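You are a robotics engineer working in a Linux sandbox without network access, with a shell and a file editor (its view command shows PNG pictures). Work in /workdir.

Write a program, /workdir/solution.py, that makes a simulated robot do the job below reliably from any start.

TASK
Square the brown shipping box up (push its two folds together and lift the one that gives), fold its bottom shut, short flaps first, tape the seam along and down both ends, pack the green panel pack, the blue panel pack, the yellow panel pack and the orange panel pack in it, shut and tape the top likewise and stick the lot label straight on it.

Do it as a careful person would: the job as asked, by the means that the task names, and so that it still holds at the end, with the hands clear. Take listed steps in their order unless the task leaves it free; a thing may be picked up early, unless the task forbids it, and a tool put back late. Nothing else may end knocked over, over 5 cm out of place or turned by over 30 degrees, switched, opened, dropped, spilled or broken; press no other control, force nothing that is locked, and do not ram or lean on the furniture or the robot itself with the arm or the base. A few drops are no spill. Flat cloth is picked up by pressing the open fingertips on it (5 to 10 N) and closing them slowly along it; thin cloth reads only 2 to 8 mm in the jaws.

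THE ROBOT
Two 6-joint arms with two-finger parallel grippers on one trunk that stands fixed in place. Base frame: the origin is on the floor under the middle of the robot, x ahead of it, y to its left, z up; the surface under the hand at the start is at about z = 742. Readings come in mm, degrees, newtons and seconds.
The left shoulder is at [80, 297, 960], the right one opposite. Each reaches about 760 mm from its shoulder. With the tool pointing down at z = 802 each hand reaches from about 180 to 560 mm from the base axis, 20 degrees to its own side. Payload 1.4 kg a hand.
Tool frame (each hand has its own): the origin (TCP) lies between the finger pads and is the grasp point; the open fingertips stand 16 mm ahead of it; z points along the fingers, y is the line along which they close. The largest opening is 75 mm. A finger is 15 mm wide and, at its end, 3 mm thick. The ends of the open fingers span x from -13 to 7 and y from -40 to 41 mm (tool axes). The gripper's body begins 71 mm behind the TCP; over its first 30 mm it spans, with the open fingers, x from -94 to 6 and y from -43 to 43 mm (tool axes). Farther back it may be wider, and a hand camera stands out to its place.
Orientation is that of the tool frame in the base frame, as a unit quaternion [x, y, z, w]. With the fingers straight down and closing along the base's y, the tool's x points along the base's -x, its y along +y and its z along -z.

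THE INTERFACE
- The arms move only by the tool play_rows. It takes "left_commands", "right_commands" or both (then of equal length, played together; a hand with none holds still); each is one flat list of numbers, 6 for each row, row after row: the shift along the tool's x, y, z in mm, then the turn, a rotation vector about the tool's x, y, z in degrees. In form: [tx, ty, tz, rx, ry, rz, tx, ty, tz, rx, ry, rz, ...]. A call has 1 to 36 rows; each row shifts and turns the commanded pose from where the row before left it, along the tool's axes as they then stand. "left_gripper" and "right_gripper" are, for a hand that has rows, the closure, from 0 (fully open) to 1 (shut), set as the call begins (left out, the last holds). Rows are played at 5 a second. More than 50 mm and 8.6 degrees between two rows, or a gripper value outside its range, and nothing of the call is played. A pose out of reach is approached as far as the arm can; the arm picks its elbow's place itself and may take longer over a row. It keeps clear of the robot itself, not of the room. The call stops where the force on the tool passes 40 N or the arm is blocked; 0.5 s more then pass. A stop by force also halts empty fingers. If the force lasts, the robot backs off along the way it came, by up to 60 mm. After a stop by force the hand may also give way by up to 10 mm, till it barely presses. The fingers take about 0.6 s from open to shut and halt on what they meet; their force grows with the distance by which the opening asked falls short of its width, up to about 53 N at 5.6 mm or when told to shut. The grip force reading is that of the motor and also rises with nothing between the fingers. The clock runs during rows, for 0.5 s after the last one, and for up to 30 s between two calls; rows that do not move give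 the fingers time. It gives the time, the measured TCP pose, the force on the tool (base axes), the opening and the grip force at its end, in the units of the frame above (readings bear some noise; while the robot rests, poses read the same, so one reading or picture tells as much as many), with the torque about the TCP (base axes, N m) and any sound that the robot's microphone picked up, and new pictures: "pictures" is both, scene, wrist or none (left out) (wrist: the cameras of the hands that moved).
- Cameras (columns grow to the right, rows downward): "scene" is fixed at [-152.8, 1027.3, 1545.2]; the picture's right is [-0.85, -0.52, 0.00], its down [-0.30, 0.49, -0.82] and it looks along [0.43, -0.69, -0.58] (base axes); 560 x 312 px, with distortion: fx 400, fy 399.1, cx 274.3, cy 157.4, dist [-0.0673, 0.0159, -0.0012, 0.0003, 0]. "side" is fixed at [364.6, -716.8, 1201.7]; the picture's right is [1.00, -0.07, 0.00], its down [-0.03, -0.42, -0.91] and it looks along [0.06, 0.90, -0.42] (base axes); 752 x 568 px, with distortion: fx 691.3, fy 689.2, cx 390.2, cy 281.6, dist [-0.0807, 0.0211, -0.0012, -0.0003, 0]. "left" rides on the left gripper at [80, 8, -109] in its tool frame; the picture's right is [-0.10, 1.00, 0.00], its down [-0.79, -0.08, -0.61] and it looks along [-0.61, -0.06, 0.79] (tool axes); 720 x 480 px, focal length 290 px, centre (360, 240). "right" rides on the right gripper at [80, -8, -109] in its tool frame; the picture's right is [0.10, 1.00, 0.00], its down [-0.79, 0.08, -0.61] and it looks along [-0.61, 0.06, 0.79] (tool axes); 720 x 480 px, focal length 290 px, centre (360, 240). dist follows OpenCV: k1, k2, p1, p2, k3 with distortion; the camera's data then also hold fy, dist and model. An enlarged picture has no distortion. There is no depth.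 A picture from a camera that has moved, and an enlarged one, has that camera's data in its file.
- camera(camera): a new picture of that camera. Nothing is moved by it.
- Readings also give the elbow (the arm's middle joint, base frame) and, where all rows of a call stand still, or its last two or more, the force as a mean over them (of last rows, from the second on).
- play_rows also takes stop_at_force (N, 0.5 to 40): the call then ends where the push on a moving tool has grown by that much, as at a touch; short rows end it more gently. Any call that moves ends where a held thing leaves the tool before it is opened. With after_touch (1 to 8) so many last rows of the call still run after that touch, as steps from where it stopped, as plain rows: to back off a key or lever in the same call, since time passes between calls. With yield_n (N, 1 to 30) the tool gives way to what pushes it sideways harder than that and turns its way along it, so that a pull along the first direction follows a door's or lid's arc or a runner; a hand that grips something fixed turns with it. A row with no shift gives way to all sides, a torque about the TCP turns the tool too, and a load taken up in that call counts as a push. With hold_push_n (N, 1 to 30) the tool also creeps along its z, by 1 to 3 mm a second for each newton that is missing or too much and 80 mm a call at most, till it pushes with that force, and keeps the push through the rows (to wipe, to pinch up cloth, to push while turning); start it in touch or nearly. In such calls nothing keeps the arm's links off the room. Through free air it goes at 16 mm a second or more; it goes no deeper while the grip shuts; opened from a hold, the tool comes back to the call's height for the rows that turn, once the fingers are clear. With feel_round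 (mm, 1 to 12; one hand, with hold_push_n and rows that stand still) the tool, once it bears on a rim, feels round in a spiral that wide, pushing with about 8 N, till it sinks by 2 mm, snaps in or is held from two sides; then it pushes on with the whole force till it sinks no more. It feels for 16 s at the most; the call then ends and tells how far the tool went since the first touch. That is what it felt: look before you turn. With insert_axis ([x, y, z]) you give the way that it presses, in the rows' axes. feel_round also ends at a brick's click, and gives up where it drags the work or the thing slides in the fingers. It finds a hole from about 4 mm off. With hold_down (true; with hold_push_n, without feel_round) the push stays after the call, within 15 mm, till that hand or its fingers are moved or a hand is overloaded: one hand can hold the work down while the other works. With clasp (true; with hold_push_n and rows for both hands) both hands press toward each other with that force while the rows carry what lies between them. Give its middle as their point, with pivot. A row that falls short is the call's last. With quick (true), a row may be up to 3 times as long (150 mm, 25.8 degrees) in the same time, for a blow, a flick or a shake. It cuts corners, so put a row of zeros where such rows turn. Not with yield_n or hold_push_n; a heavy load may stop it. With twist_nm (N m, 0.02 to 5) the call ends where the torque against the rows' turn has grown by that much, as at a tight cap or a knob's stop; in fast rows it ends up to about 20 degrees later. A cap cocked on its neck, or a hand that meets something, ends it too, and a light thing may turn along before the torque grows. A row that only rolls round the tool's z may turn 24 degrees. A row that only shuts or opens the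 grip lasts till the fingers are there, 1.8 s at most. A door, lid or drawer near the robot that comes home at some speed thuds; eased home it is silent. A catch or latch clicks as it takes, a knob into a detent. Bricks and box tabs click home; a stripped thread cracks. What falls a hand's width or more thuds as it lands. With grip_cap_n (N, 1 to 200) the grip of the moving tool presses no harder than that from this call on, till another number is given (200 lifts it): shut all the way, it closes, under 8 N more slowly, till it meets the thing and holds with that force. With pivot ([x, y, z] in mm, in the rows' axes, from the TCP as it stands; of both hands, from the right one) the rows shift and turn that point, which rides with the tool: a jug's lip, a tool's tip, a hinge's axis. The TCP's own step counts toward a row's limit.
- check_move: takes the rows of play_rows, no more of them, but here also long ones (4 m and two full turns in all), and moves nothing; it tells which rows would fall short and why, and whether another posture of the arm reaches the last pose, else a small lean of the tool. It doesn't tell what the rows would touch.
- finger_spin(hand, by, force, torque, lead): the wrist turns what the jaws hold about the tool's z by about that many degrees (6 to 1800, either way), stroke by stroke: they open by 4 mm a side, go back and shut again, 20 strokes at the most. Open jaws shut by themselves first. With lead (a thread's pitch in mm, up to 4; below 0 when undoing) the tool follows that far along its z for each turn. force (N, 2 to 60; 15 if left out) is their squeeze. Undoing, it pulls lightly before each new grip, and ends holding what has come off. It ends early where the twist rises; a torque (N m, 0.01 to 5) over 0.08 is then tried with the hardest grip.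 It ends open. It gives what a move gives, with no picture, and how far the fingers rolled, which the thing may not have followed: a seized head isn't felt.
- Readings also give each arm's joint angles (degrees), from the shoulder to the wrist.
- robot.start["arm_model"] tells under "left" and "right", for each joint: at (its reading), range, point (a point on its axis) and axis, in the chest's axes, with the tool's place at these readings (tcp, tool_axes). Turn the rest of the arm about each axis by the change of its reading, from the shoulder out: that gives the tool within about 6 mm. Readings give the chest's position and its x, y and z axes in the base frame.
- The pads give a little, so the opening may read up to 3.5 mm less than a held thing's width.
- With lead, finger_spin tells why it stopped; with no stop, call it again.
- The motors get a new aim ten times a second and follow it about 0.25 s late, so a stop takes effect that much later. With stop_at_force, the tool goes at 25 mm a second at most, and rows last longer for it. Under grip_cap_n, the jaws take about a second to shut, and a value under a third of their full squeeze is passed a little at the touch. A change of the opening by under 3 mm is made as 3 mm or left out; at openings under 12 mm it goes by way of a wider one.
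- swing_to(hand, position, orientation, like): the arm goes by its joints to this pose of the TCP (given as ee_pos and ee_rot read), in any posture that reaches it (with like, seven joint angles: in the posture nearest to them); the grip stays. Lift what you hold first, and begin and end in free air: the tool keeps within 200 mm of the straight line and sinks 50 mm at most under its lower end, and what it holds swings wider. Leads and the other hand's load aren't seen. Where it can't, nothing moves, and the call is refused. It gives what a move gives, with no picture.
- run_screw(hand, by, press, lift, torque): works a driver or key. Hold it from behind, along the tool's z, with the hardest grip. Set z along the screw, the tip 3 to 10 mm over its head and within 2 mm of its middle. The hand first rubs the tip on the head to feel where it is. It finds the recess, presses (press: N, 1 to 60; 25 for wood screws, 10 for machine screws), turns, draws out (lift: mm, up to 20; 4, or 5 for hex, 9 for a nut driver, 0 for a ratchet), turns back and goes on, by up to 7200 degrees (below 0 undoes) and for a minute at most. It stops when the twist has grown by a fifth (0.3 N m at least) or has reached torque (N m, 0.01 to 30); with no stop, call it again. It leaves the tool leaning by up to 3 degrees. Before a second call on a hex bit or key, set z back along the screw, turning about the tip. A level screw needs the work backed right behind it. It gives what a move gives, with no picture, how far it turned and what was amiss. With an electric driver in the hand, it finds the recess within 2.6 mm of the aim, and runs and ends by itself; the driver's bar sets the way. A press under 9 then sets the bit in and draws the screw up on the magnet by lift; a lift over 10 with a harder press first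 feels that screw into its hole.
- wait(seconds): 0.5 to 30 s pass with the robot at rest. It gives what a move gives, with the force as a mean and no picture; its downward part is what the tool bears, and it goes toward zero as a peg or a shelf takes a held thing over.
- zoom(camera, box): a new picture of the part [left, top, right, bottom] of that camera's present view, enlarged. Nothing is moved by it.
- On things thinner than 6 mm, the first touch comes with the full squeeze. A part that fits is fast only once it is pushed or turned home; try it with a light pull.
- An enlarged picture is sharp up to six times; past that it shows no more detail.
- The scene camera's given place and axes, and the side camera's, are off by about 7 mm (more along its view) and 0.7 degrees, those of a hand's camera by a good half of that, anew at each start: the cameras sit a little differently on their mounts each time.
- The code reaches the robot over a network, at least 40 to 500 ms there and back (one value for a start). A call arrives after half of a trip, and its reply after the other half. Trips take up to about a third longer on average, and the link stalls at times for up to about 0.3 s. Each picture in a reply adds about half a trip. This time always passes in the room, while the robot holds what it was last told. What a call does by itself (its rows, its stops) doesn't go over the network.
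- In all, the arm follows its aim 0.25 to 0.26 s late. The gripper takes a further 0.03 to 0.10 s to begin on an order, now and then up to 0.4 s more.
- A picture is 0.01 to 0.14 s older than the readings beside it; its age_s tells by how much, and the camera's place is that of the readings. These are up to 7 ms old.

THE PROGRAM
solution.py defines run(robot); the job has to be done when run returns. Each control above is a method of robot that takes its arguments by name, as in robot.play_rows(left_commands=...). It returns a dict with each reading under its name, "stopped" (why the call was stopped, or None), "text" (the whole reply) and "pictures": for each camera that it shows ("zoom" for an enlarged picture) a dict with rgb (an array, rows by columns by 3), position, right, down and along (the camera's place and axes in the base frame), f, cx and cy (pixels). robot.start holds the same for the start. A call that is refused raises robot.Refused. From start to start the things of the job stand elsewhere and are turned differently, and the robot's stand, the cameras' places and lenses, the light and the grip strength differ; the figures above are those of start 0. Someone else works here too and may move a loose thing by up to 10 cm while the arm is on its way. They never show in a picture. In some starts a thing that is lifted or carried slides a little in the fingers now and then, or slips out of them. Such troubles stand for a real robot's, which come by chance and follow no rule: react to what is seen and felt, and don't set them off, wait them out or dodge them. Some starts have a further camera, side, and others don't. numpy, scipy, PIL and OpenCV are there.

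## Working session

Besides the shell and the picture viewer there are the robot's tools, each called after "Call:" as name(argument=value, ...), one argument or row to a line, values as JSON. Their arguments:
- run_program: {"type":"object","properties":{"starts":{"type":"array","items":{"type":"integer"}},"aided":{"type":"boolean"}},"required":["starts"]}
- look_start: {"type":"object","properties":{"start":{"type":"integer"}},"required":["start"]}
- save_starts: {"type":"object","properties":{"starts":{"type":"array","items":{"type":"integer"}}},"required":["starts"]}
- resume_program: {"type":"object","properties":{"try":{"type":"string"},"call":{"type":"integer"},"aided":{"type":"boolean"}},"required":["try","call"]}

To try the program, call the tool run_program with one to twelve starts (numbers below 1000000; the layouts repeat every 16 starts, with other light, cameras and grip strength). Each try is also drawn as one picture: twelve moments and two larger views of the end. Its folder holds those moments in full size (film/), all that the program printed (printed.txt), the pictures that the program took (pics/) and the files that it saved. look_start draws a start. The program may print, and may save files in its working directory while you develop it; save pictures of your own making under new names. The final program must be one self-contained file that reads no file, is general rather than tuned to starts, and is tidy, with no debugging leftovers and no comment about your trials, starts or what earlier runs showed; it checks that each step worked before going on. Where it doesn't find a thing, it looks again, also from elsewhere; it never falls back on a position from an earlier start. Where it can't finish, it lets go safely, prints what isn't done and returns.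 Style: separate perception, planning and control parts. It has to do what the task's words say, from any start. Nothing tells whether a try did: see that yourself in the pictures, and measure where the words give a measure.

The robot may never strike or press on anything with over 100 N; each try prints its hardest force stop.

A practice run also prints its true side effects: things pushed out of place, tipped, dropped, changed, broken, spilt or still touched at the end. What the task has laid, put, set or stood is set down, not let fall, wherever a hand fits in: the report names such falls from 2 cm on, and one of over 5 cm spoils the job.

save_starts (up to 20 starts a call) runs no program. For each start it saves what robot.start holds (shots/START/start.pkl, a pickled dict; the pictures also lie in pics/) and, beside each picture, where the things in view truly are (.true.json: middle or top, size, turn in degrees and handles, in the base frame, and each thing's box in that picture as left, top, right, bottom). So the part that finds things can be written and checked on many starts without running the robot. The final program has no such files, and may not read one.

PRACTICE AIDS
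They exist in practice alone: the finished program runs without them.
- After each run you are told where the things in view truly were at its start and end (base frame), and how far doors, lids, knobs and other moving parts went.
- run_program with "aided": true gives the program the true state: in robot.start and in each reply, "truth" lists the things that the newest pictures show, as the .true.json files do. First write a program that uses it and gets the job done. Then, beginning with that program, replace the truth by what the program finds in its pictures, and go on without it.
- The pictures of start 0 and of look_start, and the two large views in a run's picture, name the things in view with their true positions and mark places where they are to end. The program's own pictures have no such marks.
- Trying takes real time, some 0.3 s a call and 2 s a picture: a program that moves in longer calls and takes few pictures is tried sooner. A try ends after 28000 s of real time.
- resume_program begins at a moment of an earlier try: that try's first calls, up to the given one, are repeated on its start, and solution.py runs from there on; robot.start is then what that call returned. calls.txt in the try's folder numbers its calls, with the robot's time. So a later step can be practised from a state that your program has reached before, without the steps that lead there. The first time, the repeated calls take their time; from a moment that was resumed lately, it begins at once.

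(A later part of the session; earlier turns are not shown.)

```bash
cd /workdir && cat src/65_planner.py src/60_clearance.py
```

```text
# ======================================================================================
# Planning: choosing places, grips and attitudes
# ======================================================================================

AMPLE = 20.0        # a rating, in mm to spare, that needs no bettering
HOVER = 75.0
PACK_OPENING, GUN_OPENING = 66.0, 60.0


class Motion:
    """One hand's waypoints, with its opening and what it holds."""

    def __init__(self, hand, steps, opening=0, load=None):
        self.hand, self.steps, self.opening, self.load = hand, [as_step(step) for step in steps], opening, load


def best(options, rating):
    """The first of the best-rated options, and its rating; `rating(option, floor)` may give up at the floor."""
    choice, top = None, -np.inf
    for option in options:
        score = rating(option, top)
        if score > top:
            choice, top = option, score
        if top >= AMPLE:
            break
    return choice, top


def need(choice, score, what, least=-3):
    if score < least:
        raise Setback('there is no room or reach to ' + what)
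    return choice


def facing_robot(x, y):
    """The box's pose at a place, turned so that both hands can clasp its ends."""
    return flat_pose((x, y, MAT_Z), -90 + y / 7)


def footprint(pose, size, centre=(0, 0, 0)):
    """Low spheres that cover a rectangle on the table."""
    xs, ys = (np.linspace(-1, 1, int(length / 28) + 1) * (length / 2 - 16) for length in size[:2])
    return np.array([(*(pose @ (centre[0] + x, centre[1] + y, 0))[:2], TABLE_Z + 30, 24) for x in xs for y in ys])


class Planner:
    """Chooses among the ways to do a piece of work by their reach and clearance."""

    def __init__(self, arms, scene):
        self.arms, self.scene = arms, scene

    def space(self, *without, spheres=None):
        return Space(self.scene.blocks(*without), spheres)

    def spheres(self, motion, step):
        arm = self.arms[motion.hand]
        return Body(arm, motion.opening, motion.load and motion.load.spheres).spheres(arm.angles_for(step.pose)[0])

    def swept(self, motions):
        return np.vstack([self.spheres(motion, step) for motion in motions for step in motion.steps])

    def rate(self, motion, floor=-np.inf, space=None, touched=None):
        """What a motion has to spare in reach and clearance; near the fingertips it may come close to what it touches."""
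        score = AMPLE
        for step in motion.steps:
            score = min(score, 3 * self.arms[motion.hand].angles_for(step.pose, step.forces(motion.load))[1])
            if score <= floor:
                return score
        for step, surface in zip(motion.steps, touched or itertools.repeat(None)) if space else ():
            spheres = self.spheres(motion, step)
            gaps = space.gaps(spheres)
            if surface:
                from_tip = np.linalg.norm(spheres[:, :3] - step.pose @ step.at, axis=1)
                gaps = np.minimum(gaps, surface.gaps(spheres) + np.maximum(0, 25 - .3 * from_tip))
            score = min(score, gaps.min())
            if score <= floor:
                break
        return score

    def choose(self, motions, space, touched=None):
        return best(motions, partial(self.rate, space=space, touched=touched))

    def over_table(self, *without):
        """The obstacles for a hand that works right down at the table top."""
        return Space(self.scene.blocks(*without)[1:])

    def in_the_way(self, spheres):
        low = spheres[spheres[:, 2] - spheres[:, 3] < GUN_Z + 45]
        return [name for name in ('tape gun',) + PACK_COLOURS
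                if name in self.scene and self.scene[name].pose and Space(self.scene[name].blocks()).gaps(low).min() < 5]

    # ---- looking

    def viewpoint(self, hand, point, bearing, space, distance=340, steepness=48):
        """A tool pose whose camera sees a point in the free part of its picture, looking about along this bearing."""
        def pose(turned, tilted, nearer, roll):
            ray = level(bearing + turned) * cosd(steepness + tilted) - EZ * sind(steepness + tilted)
            R = axes(ray, level(bearing + turned + 90)) @ turn(EZ, roll) @ turn(EX, -20)
            return Pose(point - ray * distance * (1 - nearer / 100), R) @ self.arms[hand].mount().inv()
        changes = sorted(itertools.product((0, 20, -20, 40, -40, 65, -65), (0, -10, 10, -20), (0, 15), (0, 30, -30, 60, -60)),
                         key=lambda change: np.abs(change) @ (1, 2, 1.5, .6))
        motion = need(*self.choose((Motion(hand, [pose(*change)], WIDEST) for change in changes), space), 'look at the work', 5)
        return motion.steps[0].pose

    # ---- the box

    def roll(self, tube, spot, hand, space):
        return self.choose((Motion(hand, rolling_path(tube, spot, hand, pitch), WIDEST) for pitch in (112, 118, 106, 124, 100, 130, 94)), space)

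    def flip(self, box, spot, hand, space):
        options = itertools.product((130, 150, 110), (180, 200, 160, 220), (100, 85, 118))
        return self.choose((Motion(hand, flipping_path(box, spot, hand, *option)) for option in options), space)

    def slide(self, box, goal, hand, space):
        options = itertools.product((175, 155, 195, 135, 215), (90, 270, 60, 120, 240, 300))
        return self.choose((Motion(hand, sliding_path(box, goal, hand, *option)) for option in options), space)

    def align(self, tube, goal, hand, space):
        return self.choose((Motion(hand, aligning_path(tube, goal, hand, pitch), WIDEST) for pitch in (140, 125, 155, 170)), space)

    def spin(self, box, goal, hand, space, ends=False):
        way = np.sign(wrap(goal.yaw - box.yaw))
        stations = [box.blend(at_height(goal, box.p[2]), part) for part in (0, 0, 0, .25, .5, .75, 1, 1, 1)]
        presses = [(0, 22), (0, 0)] + [(1, 0)] * 5 + [(0, 0), (0, 22)]
        normal = unit(wall_push(stations[4], hand, way, ends, DOWN, 1).push)
        motions = (Motion(hand, [wall_push(at, hand, way, ends, R, *press) for at, press in zip(stations, presses)])
                   for R in attitudes(normal, (45, 30, 10), (0, 25, -25, 45, -45)))
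        return self.choose(motions, space, [Space(standing_box(box.p[2], 90, 90).blocks(at)) for at in stations])

    def both(self, way, start, goal, *without, **options):
        """Both hands' motions in moving the box, and their joint rating."""
        motions, scores = zip(*(way(start, goal, hand, self.space('box', *without), **options) for hand in HANDS))
        return list(motions), min(scores)

    def work_at(self, spot):
        """The main motions of all the work on the standing box at this spot."""
        motions = [motion for way in (self.roll, self.flip) for motion in self.both(way, spot, spot, 'tape gun', *PACK_COLOURS)[0]]
        for rim in (UPTURNED_RIM, UPRIGHT_RIM):
            box, turned = at_height(spot, rim), flat_pose(at_height(spot, rim).p, TAPING_YAW)
            motions += [Motion(hand, [short_flap(box, hand, -30, 55), short_flap(box, hand, 160, 45, 4.5), long_flap(box, hand, -15),
                                      long_flap(box, hand, 20, 7), long_flap(box, hand, 90, 7)]) for hand in HANDS]
            steps = [stroke[-1] for stroke in taping_strokes(turned, WORK_GRIP).values()]
            motions.append(Motion('right', steps, 22, Load(self.scene['tape gun'], WORK_GRIP)))
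        load = Load(pack('blue'), Pose((-4, 0, -4), DOWN))
        return motions + [Motion(hand, packing_path(box, hand, load, (0, 30, MAT_Z + 47), 30)[:2], 46, load) for hand in HANDS]

    def work_spot(self):
        """Where the box is to stand for all the work on it, and the room that this work takes, as spheres."""
        space, plans = self.space('box', 'tape gun', *PACK_COLOURS), []
        for x, y in itertools.product((395, 380, 410), (-20, 0, -40, -60)):
            spot = facing_robot(x, y)
            motions = self.work_at(spot)
            room = np.vstack([self.swept(motions), (x, y, TABLE_Z + 30, np.hypot(HALF_LENGTH, HALF_WIDTH) + 15)])
            score = min(self.scene.inset([spot.p]) - 80, *(self.rate(motion, space=space) for motion in motions))
            plans.append((score - 1.5 * len(self.in_the_way(room)), spot, room))
        score, spot, room = max(plans, key=lambda plan: plan[0])
        return need(spot, score, 'work on the box', -15), room

    def squaring(self, flat, goal, shift, spot, floor=-np.inf):
        """The rating of squaring the box up after drawing it to a goal, and the room that this takes."""
        tube, strokes = goal @ Pose(EX * shift), squaring_strokes(goal, shift)
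        motions = [Motion(hand, path[::-8], HOOK_OPENING * (hand == 'right')) for stroke in strokes.values() for hand, path in stroke.items()]
        motions += [Motion(hand, [fold_pinch(goal, 2, 0, 12)[hand], fold_pinch(goal, 30, 16)[hand]]) for hand in HANDS]
        motions += [Motion(hand, dragging_path(flat, goal, hand)[3:6:2]) for hand in HANDS if goal is not flat]
        space = self.over_table('box', 'tape gun', *PACK_COLOURS)
        lying = footprint(goal, *sleeve().bulk[0])
        score = min(self.scene.inset(lying) + 25, AMPLE if goal is flat else space.gaps(lying).min() + 15)
        for motion in motions:
            score = min(score, self.rate(motion, floor, space)) if score > floor else score
        if score <= floor:
            return score, None
        rolls, rolling = self.both(self.roll, tube, spot, 'tape gun', *PACK_COLOURS)
        room = [self.swept(motions + rolls), footprint(tube, *sleeve(90).bulk[0])]
        if goal is not flat:
            passed = np.vstack([footprint(flat.blend(goal, part), *sleeve().bulk[0]) for part in (.35, .7, 1)])
            room.append(passed[Space(sleeve().blocks(flat.moved(EZ * 22))).gaps(passed) > -20])
        return min(score, rolling), np.vstack(room)

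    def squaring_plan(self, flat, spot, may_drag):
        """Where to draw the flat box, how far to shift it as it opens, and the room needed."""
        options = [(flat, shift) for shift in (0, 30, 60, 90, 120)]
        for x, y, shift in itertools.product((420, 445, 400), (0, -30, 30, -60), (0, 50, 100)) if may_drag else ():
            options.append((facing_robot(x, y) @ Pose(-EX * shift), shift))

        def cost(goal, shift):
            return abs(shift) / 60 + (0 if goal is flat else 3 + flat.gap(goal)[0] / 60)

        def rating(option, floor):
            score, room = self.squaring(flat, *option, spot, floor + cost(*option)) if 12 - cost(*option) > floor else (floor, None)
            return floor if room is None else min(score, 12) - cost(*option) - 3 * len(self.in_the_way(room))
        (goal, shift), _ = best(sorted(options, key=lambda option: cost(*option)), rating)
        return goal, shift, self.squaring(flat, goal, shift, spot)[1]

    def steadying(self, box, load):
        """Where the left fingertips hold the box down beside the seam while the gun passes."""
        strokes = taping_strokes(box, load.grip)
        passing = Motion('right', strokes['over'][-1:] + strokes['along'][:-1] + strokes['down'][1::5] + strokes['cut'][-1:], 22, load)
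        spots = [box @ (x, 58, 1.5) for x in (-40, 0, 40)]
        motions = (Motion('left', [touch(spot, -EZ, R, 0, 22), touch(spot, -EZ, R), touch(spot, -EZ, R, 14)])
                   for spot in spots for R in attitudes(-box.R[:, 1]) + attitudes(box.R[:, 0]))
        top = Space(standing_box(box.p[2], 90, 90).blocks(box))
        return self.choose(motions, self.space('box', spheres=self.swept([passing])), [top] * 3)

    # ---- loose things

    def gripping(self, thing, pose, hand, grip, opening, floor=-np.inf):
        """The rating of a grip on a thing that lies at this pose."""
        tool = pose @ grip
        return self.rate(Motion(hand, [tool, tool.moved(EZ * 55)], opening), floor, self.over_table(thing.name))

    def pack_grip(self, thing, hand, tilts):
        return best(pack_grips(thing, hand, tilts), lambda grip, floor: self.gripping(thing, thing.pose, hand, grip, PACK_OPENING)
                    - 12 * np.linalg.norm(grip.R[:2, 2]))

    def parking(self, thing, near, hand, grips, opening, room, bearings):
        """The nearest place outside the room where a thing can lie, turned from the arm's line by one of these bearings."""
        room = room[room[:, 2] - room[:, 3] < GUN_Z + 50]
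        space, poses = Space(self.scene.blocks(thing.name)[1:], room), []
        for x, y, bearing in itertools.product(range(180, 620, 20), range(140, 760, 20), bearings):
            place = vec(x, y * SIDE[hand], thing.z)
            poses.append(flat_pose(place, heading(outward(hand, place)) + bearing))

        def rating(pose, floor):
            spheres = placed_spheres(pose, thing.spheres)
            score = self.scene.inset(spheres) - 10
            score = min(score, space.gaps(spheres).min()) if score > floor else score
            for grip in grips:
                score = min(score, self.gripping(thing, pose, hand, grip, opening, floor)) if score > floor else score
            return score
        poses.sort(key=lambda pose: vec(1, .5) @ near.gap(pose))
        return need(*best(poses, rating), 'put the %s aside' % thing.name, 0)

    def labelling(self, label, box):
        """How the left hand pinches the label, and where on the box's top it lays it."""
        space, top = self.space('lot label'), Space(self.scene['box'].blocks())
        feeder, others = Space(label.blocks()[:1]), self.space('box')

        def rating(option, floor):
            grip, place = option
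            pinch = label.pose @ grip
            taking = Motion('left', [pinch @ Pose(-EZ * 40), pinch, pinch.moved(label.pose.R @ (0, -25, 70))], 22)
            score = self.rate(taking, floor, space, [feeder] * 3)
            laying = Motion('left', [(place @ grip).moved(EZ * height) for height in (5, 60)])
            return min(score, self.rate(laying, floor, others, [top] * 2)) if score > floor else score
        grips = [label_grip(bearing, tilt, way) for tilt in (18, 24, 30) for bearing in (0, 15, -15, 30, -30, 45, -45) for way in (-1, 1)]
        places = [box @ flat_pose((0, y, 3), yaw) for y in (38, -38) for yaw in (-90, 90)]
        return need(*best(itertools.product(grips, places), rating), 'put the label on')


# ======================================================================================
# Planning: clearance and free routes
# ======================================================================================

ROUTE_MARGIN = 22.0


@lru_cache(maxsize=64)
def hand_spheres(opening):
    """The hand as spheres (x, y, z, radius) in the tool frame."""
    layers = ((12, (-9, 3), 4), (2, (-19, -8, 2), 5), (-12, (-31, -15, 0), 7), (-28, (-45, -24, -3), 9),
              (-44, (-60, -42, -23, -5), 11), (-58, (-76, -53, -30, -7), 13))
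    fingers = [(x, side * (opening / 2 + .9 * r), z, r) for side in (-1, 1) for z, xs, r in layers for x in xs]
    body = [(x, y, -86, 19) for x in (-78, -55, -33, -10) for y in (-27, 0, 27)] + [(-44, 0, z, 34) for z in (-118, -142, -166)]
    camera = [(x, 0, -114, 10) for x in (10, 26, 42, 58)] + [(82, 0, -112, 22)]
    return np.array(fingers + body + camera, float)


class Body:
    """An arm with its hand, and with what that holds, as spheres."""

    def __init__(self, arm, opening, load=None):
        self.arm = arm
        self.hand = hand_spheres(opening) if load is None else np.vstack([hand_spheres(opening), load])
        self.radii = np.r_[self.hand[:, 3], [36] * 4, [33] * 7, [45] * 6]

    def centres(self, q):
        tool, points, directions = self.arm.chain(q + self.arm.errors[:6])
        wrist = tool @ (-HAND_OFFSET, 0, -HAND_LENGTH)
        forearm = turn(directions[2], np.degrees(np.arctan2(60, 245))) @ (points[3] - points[2]) * 245 / FOREARM
        return self.arm.errors[6:9] + np.vstack([
            tool @ self.hand[:, :3], wrist + np.outer((50, 72), unit(points[4] - wrist)),
            points[3] + np.outer((-10, 10), directions[3]), points[3] - np.outer(np.linspace(.12, 1, 7), forearm),
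            points[1] + np.outer(np.linspace(.25, 1, 6), points[2] - points[1])])

    def spheres(self, q):
        return np.column_stack([self.centres(q), self.radii])


def apart(spheres, others):
    return (cdist(spheres[:, :3], others[:, :3]) - spheres[:, 3:] - others[:, 3]).min()


class Space:
    """What a moving arm has to keep clear of: blocks, and spheres of the other arm."""

    def __init__(self, blocks, spheres=None):
        self.R, self.half = np.array([b.pose.R for b in blocks]), np.array([b.half for b in blocks])[:, None]
        self.origin = np.array([b.pose.p @ b.pose.R for b in blocks])[:, None]
        self.spheres = spheres

    def gaps(self, spheres):
        """Each sphere's distance to the nearest obstacle."""
        out = np.abs(spheres[:, :3] @ self.R - self.origin) - self.half
        gaps = (np.linalg.norm(np.maximum(out, 0), axis=2) + np.minimum(out.max(2), 0)).min(0)
        if self.spheres is not None:
            gaps = np.minimum(gaps, (cdist(spheres[:, :3], self.spheres[:, :3]) - self.spheres[:, 3]).min(1))
        return gaps - spheres[:, 3]

    def clearance(self, body, q):
        return self.gaps(body.spheres(q)).min()


def find_route(body, space, start, goal):
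    """Joint angles to pass, in straight joint moves, so as to get from start to goal untouched."""
    ends = [(s[:, :3], space.gaps(s) - 2) for s in (body.spheres(start), body.spheres(goal))]
    weights = vec(7, 7, 6, 4, 3, 2)       # rough mm per degree

    def free(q):
        spheres = body.spheres(q)
        needs = [gaps + .25 * np.linalg.norm(spheres[:, :3] - centres, axis=1) for centres, gaps in ends]
        return (space.gaps(spheres) >= np.minimum(np.minimum(*needs), ROUTE_MARGIN)).all()

    def passable(a, b):
        count = int(np.linalg.norm((b - a) * weights) / 14) + 1
        order = np.argsort(np.arange(count) * .618 % 1)[::-1]
        return all(free(a + (b - a) * (k + .5) / count) for k in order)

    def shortened(route):
        if len(route) < 3:
            return route
        skip = next(k for k in range(len(route) - 1, 0, -1) if k == 1 or passable(route[0], route[k]))
        return route[:1] + shortened(route[skip:])

    if passable(start, goal):
        return [goal]
    random = np.random.default_rng(0)
    trees = [[[start]], [[goal]]]
    for attempt in range(2500):
        grown, other = trees[attempt % 2], trees[1 - attempt % 2]
        spread = vec(15, 20, 20, 25, 25, 25) * random.uniform(.2, 1 + attempt / 300)
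        aim = np.clip(start + (goal - start) * random.random() + spread * random.normal(size=6), *(JOINT_RANGE + (4, -4)).T)
        branch = min(grown, key=lambda b: np.linalg.norm((b[-1] - aim) * weights))
        new = branch[-1] + (aim - branch[-1]) * min(1, random.uniform(40, 200) / np.linalg.norm((aim - branch[-1]) * weights))
        if not (free(new) and passable(branch[-1], new)):
            continue
        grown.append(branch + [new])
        for meeting in (other[0], min(other, key=lambda b: np.linalg.norm((b[-1] - new) * weights))):
            if passable(new, meeting[-1]):
                route = grown[-1] + meeting[::-1]
                return shortened(route[::-1] if attempt % 2 else route)[1:]
    raise Setback('no free way for the %s arm' % body.arm.hand)
```

```bash
cd /workdir && cat src/55_strokes.py src/25_things.py src/47_scene.py
```

```text
# ======================================================================================
# Planning: where the fingers go for each piece of work
# ======================================================================================

FINGERTIP, TIP_FRONT, TIP_MIDDLE, TIP_BACK = vec(0, 0, 16), vec(5, 0, 16), vec(-3, 0, 16), vec(-8, 0, 16)
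TAPING_YAW = -48.0
CLASP_FORCE = 6.0
HOOK_OPENING = 32.0
CARRY_GRIP, WORK_GRIP = Pose((15, 0, 0), DOWN), Pose((45, 0, 0), turn(EZ, 180) @ DOWN)      # the tool in the gun's frame
TAB_DEPTH = 48.0
PACK_SLOTS = ((-3, 30, 0), (-3, -30, 0), (-16, 30, 1), (-16, -30, 1))       # x, y and layer in the box


class Step:
    """A true tool pose, with the force that a point of the tool is to exert there."""

    def __init__(self, pose, push=(0, 0, 0), at=FINGERTIP):
        self.pose, self.push, self.at = pose, np.array(push, float), np.array(at, float)

    def blend(self, other, part):
        at = other.at if not self.push.any() else self.at if not other.push.any() else self.at + (other.at - self.at) * part
        return Step(self.pose.blend(other.pose, part), self.push + (other.push - self.push) * part, at)

    def moved(self, shift):
        return Step(self.pose.moved(shift), self.push, self.at)

    def forces(self, load=None):
        """The outside forces on the tool, each as (point in the tool frame, force)."""
        return [(self.at, -self.push)] * bool(self.push.any()) + ([(load.centre, -EZ * load.thing.weight)] if load else [])


def as_step(goal):
    return goal if isinstance(goal, Step) else Step(goal)


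class Load:
    """A thing in a hand; `grip` is the tool's pose in the thing's frame."""

    def __init__(self, thing, grip):
        self.thing, self.grip = thing, grip
        self.centre, self.spheres = grip.inv() @ thing.centre, placed_spheres(grip.inv(), thing.spheres)


def lean(toward, angle, x):
    """The tool pointing down, its tip leaning by this angle toward a level direction."""
    return axes(-EZ * cosd(angle) + unit(toward) * sind(angle), x)


def tip_step(frame, point, R, at=FINGERTIP, push=(0, 0, 0)):
    """A point of the tool at a place, with an attitude and a push, all given in a thing's frame."""
    return Step(frame @ Pose(np.asarray(point, float) - R @ at, R), frame.R @ push, at)


def touch(point, normal, R, force=0, away=0, drag=(0, 0, 0)):
    """The shut fingertips pressing on a surface along its inward normal, or standing off from it."""
    lead = (cuboid((16, 5, 0)) @ (normal @ R)).max()
    return tip_step(Pose(), point - normal * (away + lead), R, TIP_MIDDLE, normal * force + drag)


def attitudes(toward, leans=(50, 35, 20), sways=(0, 20, -20, 35, -35, 50, -50)):
    """Attitudes of a tool that points down and leans toward a level direction."""
    return [axes(-EZ + toward * np.tan(np.radians(a)) + np.cross(EZ, toward) * np.tan(np.radians(b)), turn(EZ, spin) @ -toward)
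            for a in leans for b in sways for spin in (0, 45, -45, 90, -90, 135, -135, 180)]


def flat_press(flat, hand, force=0, away=0, drag=(0, 0, 0)):
    """A fingertip on top of the flat box, steep enough to take it along."""
    point = flat @ ((-50, -25, 9) if hand == 'left' else (170, -25, 11))
    return touch(point, -EZ, lean(outward(hand, point), 12, -outward(hand, point)), force, away, drag)


def dragging_path(flat, goal, hand, force=8):
    """One hand's part in drawing the flat box over the table."""
    way = flat_press(goal, hand).pose.p - flat_press(flat, hand).pose.p
    drag = way / (np.linalg.norm(way) + 10) * force * .45
    return ([flat_press(flat, hand, 0, 40), flat_press(flat, hand), flat_press(flat, hand, force)]
            + [flat_press(flat.blend(goal, part), hand, force, 0, drag) for part in (0, .5, 1)]
            + [flat_press(goal, hand, force), flat_press(goal, hand), flat_press(goal, hand, 0, 40)])


def fold_stop(flat, force=0, away=0, height=1.5, slant=30, down=0):
    """The left fingertip behind the left fold."""
    return tip_step(flat, (-LONG_WALL / 2 - 3 - away, 0, height), lean(EX, slant, -EY), TIP_MIDDLE, (force, 0, -down))


def fold_lift(flat, angle, push=(0, 0, 0), radius=SHORT_WALL + 3):
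    """The right fingertip at the right fold, whose end wall is raised by this angle."""
    point = (LONG_WALL / 2 + radius * cosd(angle), 0, BOARD + radius * sind(angle))
    return tip_step(flat, point, lean(-EX, 20 + min(angle, 90) / 4.5, -EY), TIP_MIDDLE, push)


def fold_pinch(flat, angle, force, away=0):
    """Both fingertips pushing the folds toward each other."""
    return {'left': fold_stop(flat, force, away, down=1), 'right': fold_lift(flat, angle, -EX * force, SHORT_WALL + 3 + away)}


def fold_hook(flat, angle, push=(0, 0, 0), away=0):
    """The right fingers astride the right fold: one fingertip on the upper wall, the other finger round the fold."""
    slant = 25 + min(angle, 90) / 9
    depth = HOOK_OPENING * sind(slant)
    x = LONG_WALL / 2 + SHORT_WALL * cosd(angle) + 2 - (depth - 4) * np.tan(np.radians(min(slant, 90 - angle)))
    point = vec(x - HOOK_OPENING / 2 * cosd(slant) + away, 0, 2 * BOARD + SHORT_WALL * sind(angle) - depth / 2)
    return tip_step(flat, point, lean(-EX, slant, -EY), TIP_MIDDLE, push)


def fold_raising(flat, angle, right=fold_hook, extra=0):
    """Both hands squeezing the sleeve along its diagonal, so that it opens to this angle without tipping."""
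    part, push = np.clip((angle - 30) / 40, 0, 1), turn(EY, -angle) @ (-6.5, 0, 3)
    return {'left': fold_stop(flat, extra - 1 - push[0], 3 * part, 1.5 + 6 * part, 30 + 15 * part), 'right': right(flat, angle, push)}


def together(stations):
    return {hand: [station[hand] for station in stations] for hand in HANDS}


def squaring_strokes(flat, shift, start=15):
    """Both hands' ways that raise the parted right fold, shift the sleeve and bend it past square."""
    shifted, halfway = flat @ Pose(EX * shift), max(start, 80)
    slant = np.interp(start, (30, 70), (30, 45))
    return {
        'ready': {'left': [fold_stop(flat, 0, 12, z, slant) for z in (30, 2)],
                  'right': [fold_hook(flat, start, away=10).moved(EZ * z) for z in (30, 1)]},
        'hook': {'left': [fold_stop(flat, 2, 0, 2, slant, 1)], 'right': [fold_hook(flat, start, -2 * EX)]},
        'raise': together([fold_raising(flat, a) for a in np.linspace(min(start + 8, halfway), halfway, 11)]),
        'shift': together([fold_raising(at, halfway, extra=2.5 * (shift > 0)) for at in (flat, shifted)]),
        'pass': {'left': [fold_raising(shifted, min(a, 95))['left'] for a in range(90, 106, 5)],
                 'right': [fold_raising(shifted, a)['right'] for a in range(90, 106, 5)] + [fold_hook(shifted, 108, (-.5, 0, -9))]},
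        'leave': {'left': [fold_stop(shifted, 0, 25, 15, 45), fold_stop(shifted, 0, 130, 130, 45)]},
        'bend': {'right': [fold_hook(shifted, a, (0, 0, -8)) for a in range(111, 136, 4)] + [fold_hook(shifted, 137, (-1, 0, -12))]},
        'ease': {'right': [fold_hook(shifted, a, away=(135 - a) / 6).moved(EZ * (135 - a) / 6) for a in range(135, 89, -5)]
                          + [fold_hook(shifted, 90, away=15).moved(EZ * 40)]}}


def pitched(angle):
    """The direction across a box that lies this far from straight up, toward its far side."""
    return EY * sind(angle) + EZ * cosd(angle)


def end_clasp(frame, hand, pitch, slant, force=0, away=0):
    """Both open fingertips on an end wall; the frame lies midway between the end walls."""
    inward = SIDE[hand] * EX
    R = axes(inward * cosd(slant) + pitched(pitch) * sind(slant), pitched(pitch))
    return tip_step(frame, -inward * (HALF_LENGTH + away), R, TIP_BACK, inward * force)


def end_pin(frame, hand, pitch, spin, force=0, away=0):
    """The shut fingertips on an end wall, nearly square to it, so that they hold it by friction."""
    inward = SIDE[hand] * EX
    R = axes(inward * cosd(15) + pitched(pitch) * sind(15), pitched(spin))
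    return touch(frame @ (-inward * HALF_LENGTH), frame.R @ inward, frame.R @ R, force, away)


def clasped(at, stations, force=CLASP_FORCE):
    """A hand's way in to an end wall, pressing on it through the stations, and out again."""
    first, last = stations[0], stations[-1]
    return ([at(*first, 0, 22), at(*first, 0, 0), at(*first, force, 0)] + [at(*station, force, 0) for station in stations]
            + [at(*last, force, 0), at(*last, 0, 0), at(*last, 0, 22)])


def rolling_path(tube, spot, hand, pitch):
    """One hand's part in tipping the lying sleeve away from the robot, onto its top flaps at the work spot."""
    def at(angle, lift, force, away):
        middle = at_height(tube.blend(spot, angle / 90), MAT_Z + (HALF_SLEEVE - 1) * sind(angle) + HALF_WIDTH * cosd(angle) + lift)
        return end_clasp(middle @ Pose(20 * pitched(angle)), hand, pitch + angle, 14, force, away)
    return clasped(at, [(0, 0)] + [(angle, 15) for angle in range(0, 91, 15)] + [(90, 5), (90, 0)])


def flipping_path(box, spot, hand, first_pitch, last_pitch, spin):
    """One hand's part in turning the upturned box over about its long axis, onto the work spot."""
    def at(angle, z, force, away):
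        pitch = first_pitch + (last_pitch - first_pitch) * angle / 180
        return end_pin(at_height(box.blend(spot, angle / 180), MAT_Z + z), hand, pitch, spin + .96 * angle, force, away)
    return clasped(at, [(0, 93), (0, 115)] + [(angle, 138) for angle in range(24, 145, 24)] + [(180, 104), (180, 89), (180, 81)])


def sliding_path(box, goal, hand, pitch, spin):
    """One hand's part in shifting the box along the table by its end walls."""
    def at(part, force, away):
        return end_pin(at_height(box.blend(goal, part), MAT_Z + 78), hand, pitch, spin, force, away)
    return clasped(at, [(0,), (.5,), (1,)])


def aligning_path(tube, goal, hand, pitch):
    """One hand's part in shoving and turning the lying sleeve by its end walls."""
    def at(part, force, away):
        return end_clasp(at_height(tube.blend(goal, part), MAT_Z + 95), hand, pitch, 35, force, away)
    return clasped(at, [(0,), (.5,), (1,)], 3)


def short_flap(box, hand, angle, radius=45, force=0, tilt=None, aside=0):
    """A fingertip on the short flap at its own end of the box, which is folded in by this angle."""
    inward = SIDE[hand] * EX
    normal = inward * cosd(angle) - EZ * sind(angle)
    tilt = np.interp(angle, (0, 90, 130, 165), (55, 35, 22, 10)) if tilt is None else tilt
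    point = -inward * SHORT_HINGE + (0, aside, -4) + radius * (EZ * cosd(angle) + inward * sind(angle)) - 2 * normal
    return tip_step(box, point, lean(inward, tilt, -inward), TIP_FRONT, force * normal)


def long_flap(box, hand, angle, force=0, radius=56, aside=7):
    """The left fingertip on the far long flap or the right one on the near flap, which is folded in by this angle."""
    along, inward = SIDE[hand] * EX, -SIDE[hand] * EY
    normal = inward * cosd(angle) - EZ * sind(angle)
    point = -inward * LONG_HINGE - along * aside + radius * (EZ * cosd(angle) + inward * sind(angle)) - normal * (3 + 3 * cosd(angle))
    return tip_step(box, point, lean(along, 52, -along), TIP_FRONT, force * normal)


def wall_push(box, hand, way, ends, R, force=0, away=0):
    """A fingertip beside a corner, on an end wall or a long wall, where it turns the box this way round."""
    side = SIDE[hand]
    point, normal = ((-HALF_LENGTH, -55 * way, 0), EX) if ends else ((-80, HALF_WIDTH * way, 0), -way * EY)
    return touch(box @ (side * vec(*point) - EZ * 25), box.R @ normal * side, R, force, away)


def seam_hold(box, height=0, force=0):
    """The left fingertips astride the seam, holding both long flaps down."""
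    return tip_step(box, (-60, 0, 2 + height), lean(EX, 30, -EX), FINGERTIP, -EZ * force)


def roller_step(box, grip, x, z, swing, push=(0, 0, 0)):
    """The gun nose down over the seam with its roller's axis here, the nose swung ahead by this angle."""
    nose, back = -EZ * cosd(swing) - EX * sind(swing), EX * cosd(swing) - EZ * sind(swing)
    return tip_step(box, (x, 0, z), axes(np.cross(nose, back), nose) @ grip.R, grip.inv() @ GUN_ROLLER, push)


def taping_strokes(box, grip):
    """The gun's way up the right end wall, along the seam, down the left end wall, through the cut and off."""
    at = partial(roller_step, box, grip)
    wall, right, left, down = HALF_LENGTH + 12, (-5.5, 0, 0), (5.5, 0, 0), (0, 0, -6.5)
    return {
        'ready': [at(wall + 25, -TAB_DEPTH, 10)],
        'up': [at(wall, -TAB_DEPTH, 10)] + [at(wall, -TAB_DEPTH, 10, right)] * 3 + [at(wall, -12, 10, right), at(wall, -12, 10)],
        'over': [at(wall + 1, 10, 10), at(118, 17, 10), at(102, 14, 10)] + [at(102, 14, 10, down)] * 3 + [at(45, 14, 5, down)],
        'along': [at(0, 14, -5, down), at(-30, 14, -12, down), at(-60, 14, -20, down), at(-101, 14, -38, down), at(-101, 14, -38)],
        'down': [at(-118, 16, -44), at(-wall - 3, 6, -48), at(-wall, -12, -48)] + [at(-wall, -12, -48, left)] * 3
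                + [at(-wall, -TAB_DEPTH, -48, left)] * 2,
        'cut': [at(-wall, -TAB_DEPTH, -36, (4, 0, 0))] * 2 + [at(-wall, -TAB_DEPTH, -36), at(-wall - 25, 5 - TAB_DEPTH, -36)],
        'off': [at(-wall - 25, 50, -36)]}


def pack_grips(thing, hand, tilts=(0,)):
    """Ways to hold a pack across its width, as tool poses in its frame; a tilt stretches the arm's reach."""
    out = outward(hand, thing.pose.p) @ thing.pose.R
    return [Pose((way * 4, 0, -4), axes(np.clip(out * np.tan(np.radians(tilt)), (-1, -.2, 0), (1, .2, 0)) - EZ, way * EX))
            for tilt in tilts for way in (1, -1)]


def packing_path(box, hand, load, slot, tilt):
    """The tool's way in between the upright flaps and down, leaning toward the box's middle, till the pack stands in its slot."""
    def holding(R, x, y, z):
        corners = (load.grip.inv() @ cuboid(*load.thing.bulk[0])) @ (box.R @ R).T
        return at_height(Pose(box @ (x, y, 0) - corners.mean(0), box.R @ R), z - corners[:, 2].min())
    (x, y, floor), inward = slot, SIDE[hand] * EX
    upright = axes((x, y, -215), -inward)
    return [holding(lean(inward + EY * .6, tilt, -inward), x / 2, y * .7, box.p[2] + FLAP + 8),
            holding(upright, x, y, box.p[2] - 22), holding(upright, x, y, floor + 8), holding(upright, x, y, floor - 3)]


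def label_grip(bearing, tilt, way):
    """The tool in the label's frame, pinching its free end from this bearing."""
    toward = level(90 - bearing)
    z = toward * cosd(tilt) - EZ * sind(tilt)
    return Pose(vec(-.4 * bearing, -34, 0) - z * 8, axes(z, way * np.cross(EZ, toward)))


# ======================================================================================
# The things of the job
# ======================================================================================

# The flat or lying box has its frame on the mat under the middle of the lower long wall, the standing box in the
# middle of its upper rim; x runs along the long walls to the robot's right.
HALF_LENGTH, HALF_WIDTH, WALL, FLAP, BOARD = 113.0, 78.0, 101.0, 76.0, 3.5
LONG_WALL, SHORT_WALL, HALF_SLEEVE = 220.0, 150.0, WALL / 2 + FLAP
SHORT_HINGE, LONG_HINGE = 111.5, 76.5
UPRIGHT_RIM, UPTURNED_RIM = MAT_Z + WALL + 1, MAT_Z + WALL + FLAP
PACK_COLOURS = ('green', 'blue', 'yellow', 'orange')
PACK_SIZES = ((82, 46, 40), (82, 40, 46), (46, 40, 82))      # as it lies, fallen on its side, standing on end
LABEL_SIZE, LABEL_Z = (60, 90, 0), 815.0      # the label's y runs from its free end into the feeder
GUN_Z = 769.0       # the gun's frame lies in the middle of its handle, with x toward its nose
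GUN_HUB, GUN_ROLLER = vec(130, 27, 0), vec(231, -32, 0)
CARD_LEAN, CARD_WIDTH, CARD_HEIGHT = 31.0, 440.0, 330.0


def cuboid(size, centre=(0, 0, 0)):
    return np.array(list(itertools.product((-.5, .5), repeat=3))) * size + centre


def disc(radius, centre):
    return np.array([radius * level(a) for a in range(0, 360, 20)]) + centre


class Block:
    """A box-shaped obstacle."""

    def __init__(self, pose, size, centre=(0, 0, 0)):
        self.pose, self.half = pose @ Pose(centre), np.asarray(size, float) / 2

    def corners(self):
        return self.pose @ cuboid(2 * self.half)


class Shape:
    """How a thing looks: `layers(*joints)` gives its convex parts, as arrays of corners, for each colour."""

    def __init__(self, layers, joints=(), spreads=()):
        self.layers = layers if callable(layers) else partial(dict, layers)
        self.joints, self.spreads = np.array(joints, float), np.array(spreads, float)


def sleeve_layers(angle):
    wall = cuboid((LONG_WALL + BOARD * sind(angle), 2 * HALF_SLEEVE, BOARD), (0, 0, BOARD / 2))
    return {'card': [np.vstack([wall, wall + SHORT_WALL * vec(cosd(angle), 0, sind(angle)) + EZ * BOARD])]}


def box_layers(depth, shear, *flaps):
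    """The standing box with this shear and these angles of its left, right, near and far flaps."""
    parts = [cuboid((LONG_WALL + BOARD, SHORT_WALL + 2 * BOARD, depth), (0, 0, -depth / 2))]
    for inward, angle in zip((EX, -EX, EY, -EY), flaps):
        width, hinge = (SHORT_WALL, -inward * LONG_WALL / 2 - EZ * 4) if inward[0] else (LONG_WALL, -inward * LONG_HINGE)
        frame = Pose(hinge, axes(EZ * cosd(angle) + inward * sind(angle), np.cross(EZ, inward)))
        parts.append(frame @ cuboid((width - 6, BOARD, FLAP), (0, 0, FLAP / 2)))
    return {'card': [part + np.outer(part[:, 1], (sind(shear), cosd(shear) - 1, 0)) for part in parts]}


class Thing:
    """A loose thing: how it looks and lies, its bulk as blocks and as spheres in its own frame, and where it is."""

    def __init__(self, name, shape, z, yaws, bulk, spheres=None, weight=0, centre=(0, 0, 0), variants=()):
        self.name, self.shape, self.z, self.yaws, self.bulk = name, shape, z, yaws, bulk
        self.spheres, self.weight, self.centre, self.variants = spheres, weight, centre, variants
        self.pose, self.origin, self.joints = None, None, shape.joints

    def blocks(self, pose=None):
        return [Block(pose or self.pose, size, centre) for size, centre in self.bulk]


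def placed_spheres(pose, spheres):
    return np.column_stack([pose @ spheres[:, :3], spheres[:, 3]])


def sleeve(angle=2.0, spread=40):
    """The box lying on a long wall, its end walls raised by this angle."""
    lean, height = SHORT_WALL * cosd(angle), SHORT_WALL * sind(angle) + 2 * BOARD
    bulk = [((LONG_WALL + abs(lean) + 2 * BOARD, 2 * HALF_SLEEVE, height), (lean / 2, 0, height / 2))]
    return Thing('box', Shape(sleeve_layers, [angle], [spread]), MAT_Z, range(-135, -44, 5), bulk,
                 variants=[partial(sleeve, other) for other in (2, 30, 60, 90) if spread])


def standing_box(rim, short=0, long=0, spread=25):
    """The box standing with its upper rim at this height and its upper flaps folded in by these angles."""
    depth, above = rim - MAT_Z, FLAP * cosd(min(short, long)) + 1
    shape = Shape(partial(box_layers, depth), [0, short, short, long, long], [3] + [spread] * 4)
    bulk = [((2 * HALF_LENGTH, 2 * HALF_WIDTH, depth + above), (0, 0, (above - depth) / 2))]
    return Thing('box', shape, rim, range(-160, 20, 6), bulk,
                 variants=[partial(standing_box, rim, *flaps) for flaps in ((0, 0), (70, 48), (90, 90))])


def pack(colour, size=PACK_SIZES[0]):
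    """A pack about the middle of its top; the green one stands out from the table by that face alone."""
    length, width, height = size
    layers = {colour: [cuboid((length, width, 0)) if colour == 'green' else cuboid(size, (0, 0, -height / 2))]}
    if size == PACK_SIZES[0]:
        layers['white'] = [cuboid((73, 19, 0))]
    centres = np.vstack([cuboid(vec(*size) - 22), cuboid((0, width - 22, height - 22))[:4]]) - EZ * height / 2
    return Thing(colour, Shape(layers), TABLE_Z + height, range(0, 180, 10), [(size, (0, 0, -height / 2))],
                 np.column_stack([centres, [14] * 12]), .8, (0, 0, -height / 2),
                 [partial(pack, colour, other) for other in PACK_SIZES if other != size])


def tape_gun():
    handle = np.vstack([cuboid((126, 21, 22)), cuboid((119, 14, 30))]) + EX * 5.5
    bulk = [((130, 24, 44), (5, 0, -7)), ((40, 56, 30), (55, 4, -14)), ((108, 108, 58), GUN_HUB), ((62, 70, 56), (214, -10, -1))]
    spheres = ([(x, 0, 0, 18) for x in (-45, -20, 5, 30, 55)] + [(x, y, z, 16) for x, y in ((200, -10), (232, -28)) for z in (-16, 0, 16)]
               + [(*(GUN_HUB + 30 * level(a) + EZ * z), 24) for a in range(0, 360, 60) for z in (-8, 8)])
    return Thing('tape gun', Shape({'red': [handle, disc(36, GUN_HUB + EZ * 24)]}), GUN_Z, range(0, 360, 6), bulk,
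                 np.array(spheres, float), 4.4, (102, 15, -2))


def lot_label():
    """The label, with the feeder that it lies on as part of its bulk."""
    return Thing('lot label', Shape({'white': [cuboid(LABEL_SIZE)]}), LABEL_Z, range(-180, 0, 10),
                 [((122, 120, 75), (0, 38, -38)), ((60, 90, 2), (0, 0, 0))],
                 np.array([(x, y, -4, 17) for x in (-15, 15) for y in (-28, 0, 28)], float))


# ======================================================================================
# Perception: the table and what lies on it
# ======================================================================================

SURVEY_POSTURES = [[-15, -8, 103, 85, 90, -15], [-15, 10, 87, 70, 88, -10], [35, 16, 80, 82, 90, 22], [40, -6, 103, 84, 90, 40]]
FURNITURE = [Block(Pose((500, 0, TABLE_Z - 100)), (1400, 2400, 200)), Block(Pose((0, 0, 860)), (300, 860, 100))]
NOT_YET_SEEN = [Block(Pose((615, 0, 885), turn(EY, CARD_LEAN)), (12, 1460, 340)), Block(Pose((500, 0, 790)), (700, 1400, 100))]


class Scene(dict):
    """The loose things by name, the table's outline and the fixed obstacles."""

    def __init__(self):
        super().__init__((thing.name, thing) for thing in (sleeve(spread=0), tape_gun(), lot_label(), *map(pack, PACK_COLOURS)))
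        self.fixed, self.table = FURNITURE + NOT_YET_SEEN, None

    def put(self, thing, pose):
        self[thing.name], thing.pose = thing, pose
        return thing

    def blocks(self, *without):
        return self.fixed + [block for name, thing in self.items() if thing.pose and name not in without for block in thing.blocks()]

    def inset(self, points):
        """How far the outermost of these points lies inside the table's edge."""
        return min(cv2.pointPolygonTest(self.table, (float(x), float(y)), True) for x, y, *_ in points)


def find_card(points):
    """The leaning instruction card, as the plane that most of the scene points above the table lie on."""
    points = points[(points[:, 2] > TABLE_Z + 20) & (points[:, 2] < TABLE_Z + 300) & (np.abs(points[:, 1]) < 600)]
    most, card = 0, None
    for yaw in range(-35, 36):
        R = turn(EZ, yaw) @ turn(EY, CARD_LEAN)
        depth, across, _ = (points @ R).T
        near = np.abs(depth - np.arange(-100, 500, 3)[:, None]) < 5
        on = near[near.sum(1).argmax()]
        if on.sum() > most:
            middle = R @ vec(depth[on].mean(), np.percentile(across[on], (2, 98)).mean(), 0)
            most, card = on.sum(), Pose(middle + R[:, 2] * (TABLE_Z - middle[2]) / R[2, 2], R)
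    if most < 30:
        raise Failure('the instruction card is not found')
    return Block(card, (60, CARD_WIDTH + 30, CARD_HEIGHT), (28, 0, CARD_HEIGHT / 2))


def find_table(views):
    """The outline of the table top, as a convex polygon."""
    green = cv2.morphologyEx((Chart.votes(views, 'table', TABLE_Z) > .2).astype(np.uint8), cv2.MORPH_OPEN, np.ones((3, 3)))
    count, labels = cv2.connectedComponents(green)
    pieces = [Chart.points(0)[labels == k][:, :2] for k in range(1, count)]
    pieces = [piece for piece in pieces if len(piece) > 100 and np.abs(piece[:, 1]).min() < 500]
    if not pieces:
        raise Failure('the table is not found')
    return cv2.convexHull(np.vstack(pieces).astype(np.float32))[:, 0]


def recognise(thing, views):
    """Looks for a thing where it was, then anywhere and in its other forms; gives it and its sighting, or None."""
    if thing.pose:
        sighting = fit_shape(thing.shape, views, at_height(thing.pose, thing.z))
        if sighting.sound(.7):
            return thing, sighting
    found = []
    for form in [thing] + [variant() for variant in thing.variants]:
        found.append((form, search_shape(form.shape, views, form.z, form.yaws)))
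        if found[-1][1].sound(.8):
            break
    return max((item for item in found if item[1].sound()), key=lambda item: item[1].share, default=None)


def height_error(scene, views):
    """By how much the calibrated arms see the things on the table too high."""
    free = ON_TABLE + (0, 0, 5, 0, 0, 0)
    return float(np.median([fit_shape(thing.shape, views, thing.pose, free).pose.p[2] - thing.z for thing in scene.values()]))
```

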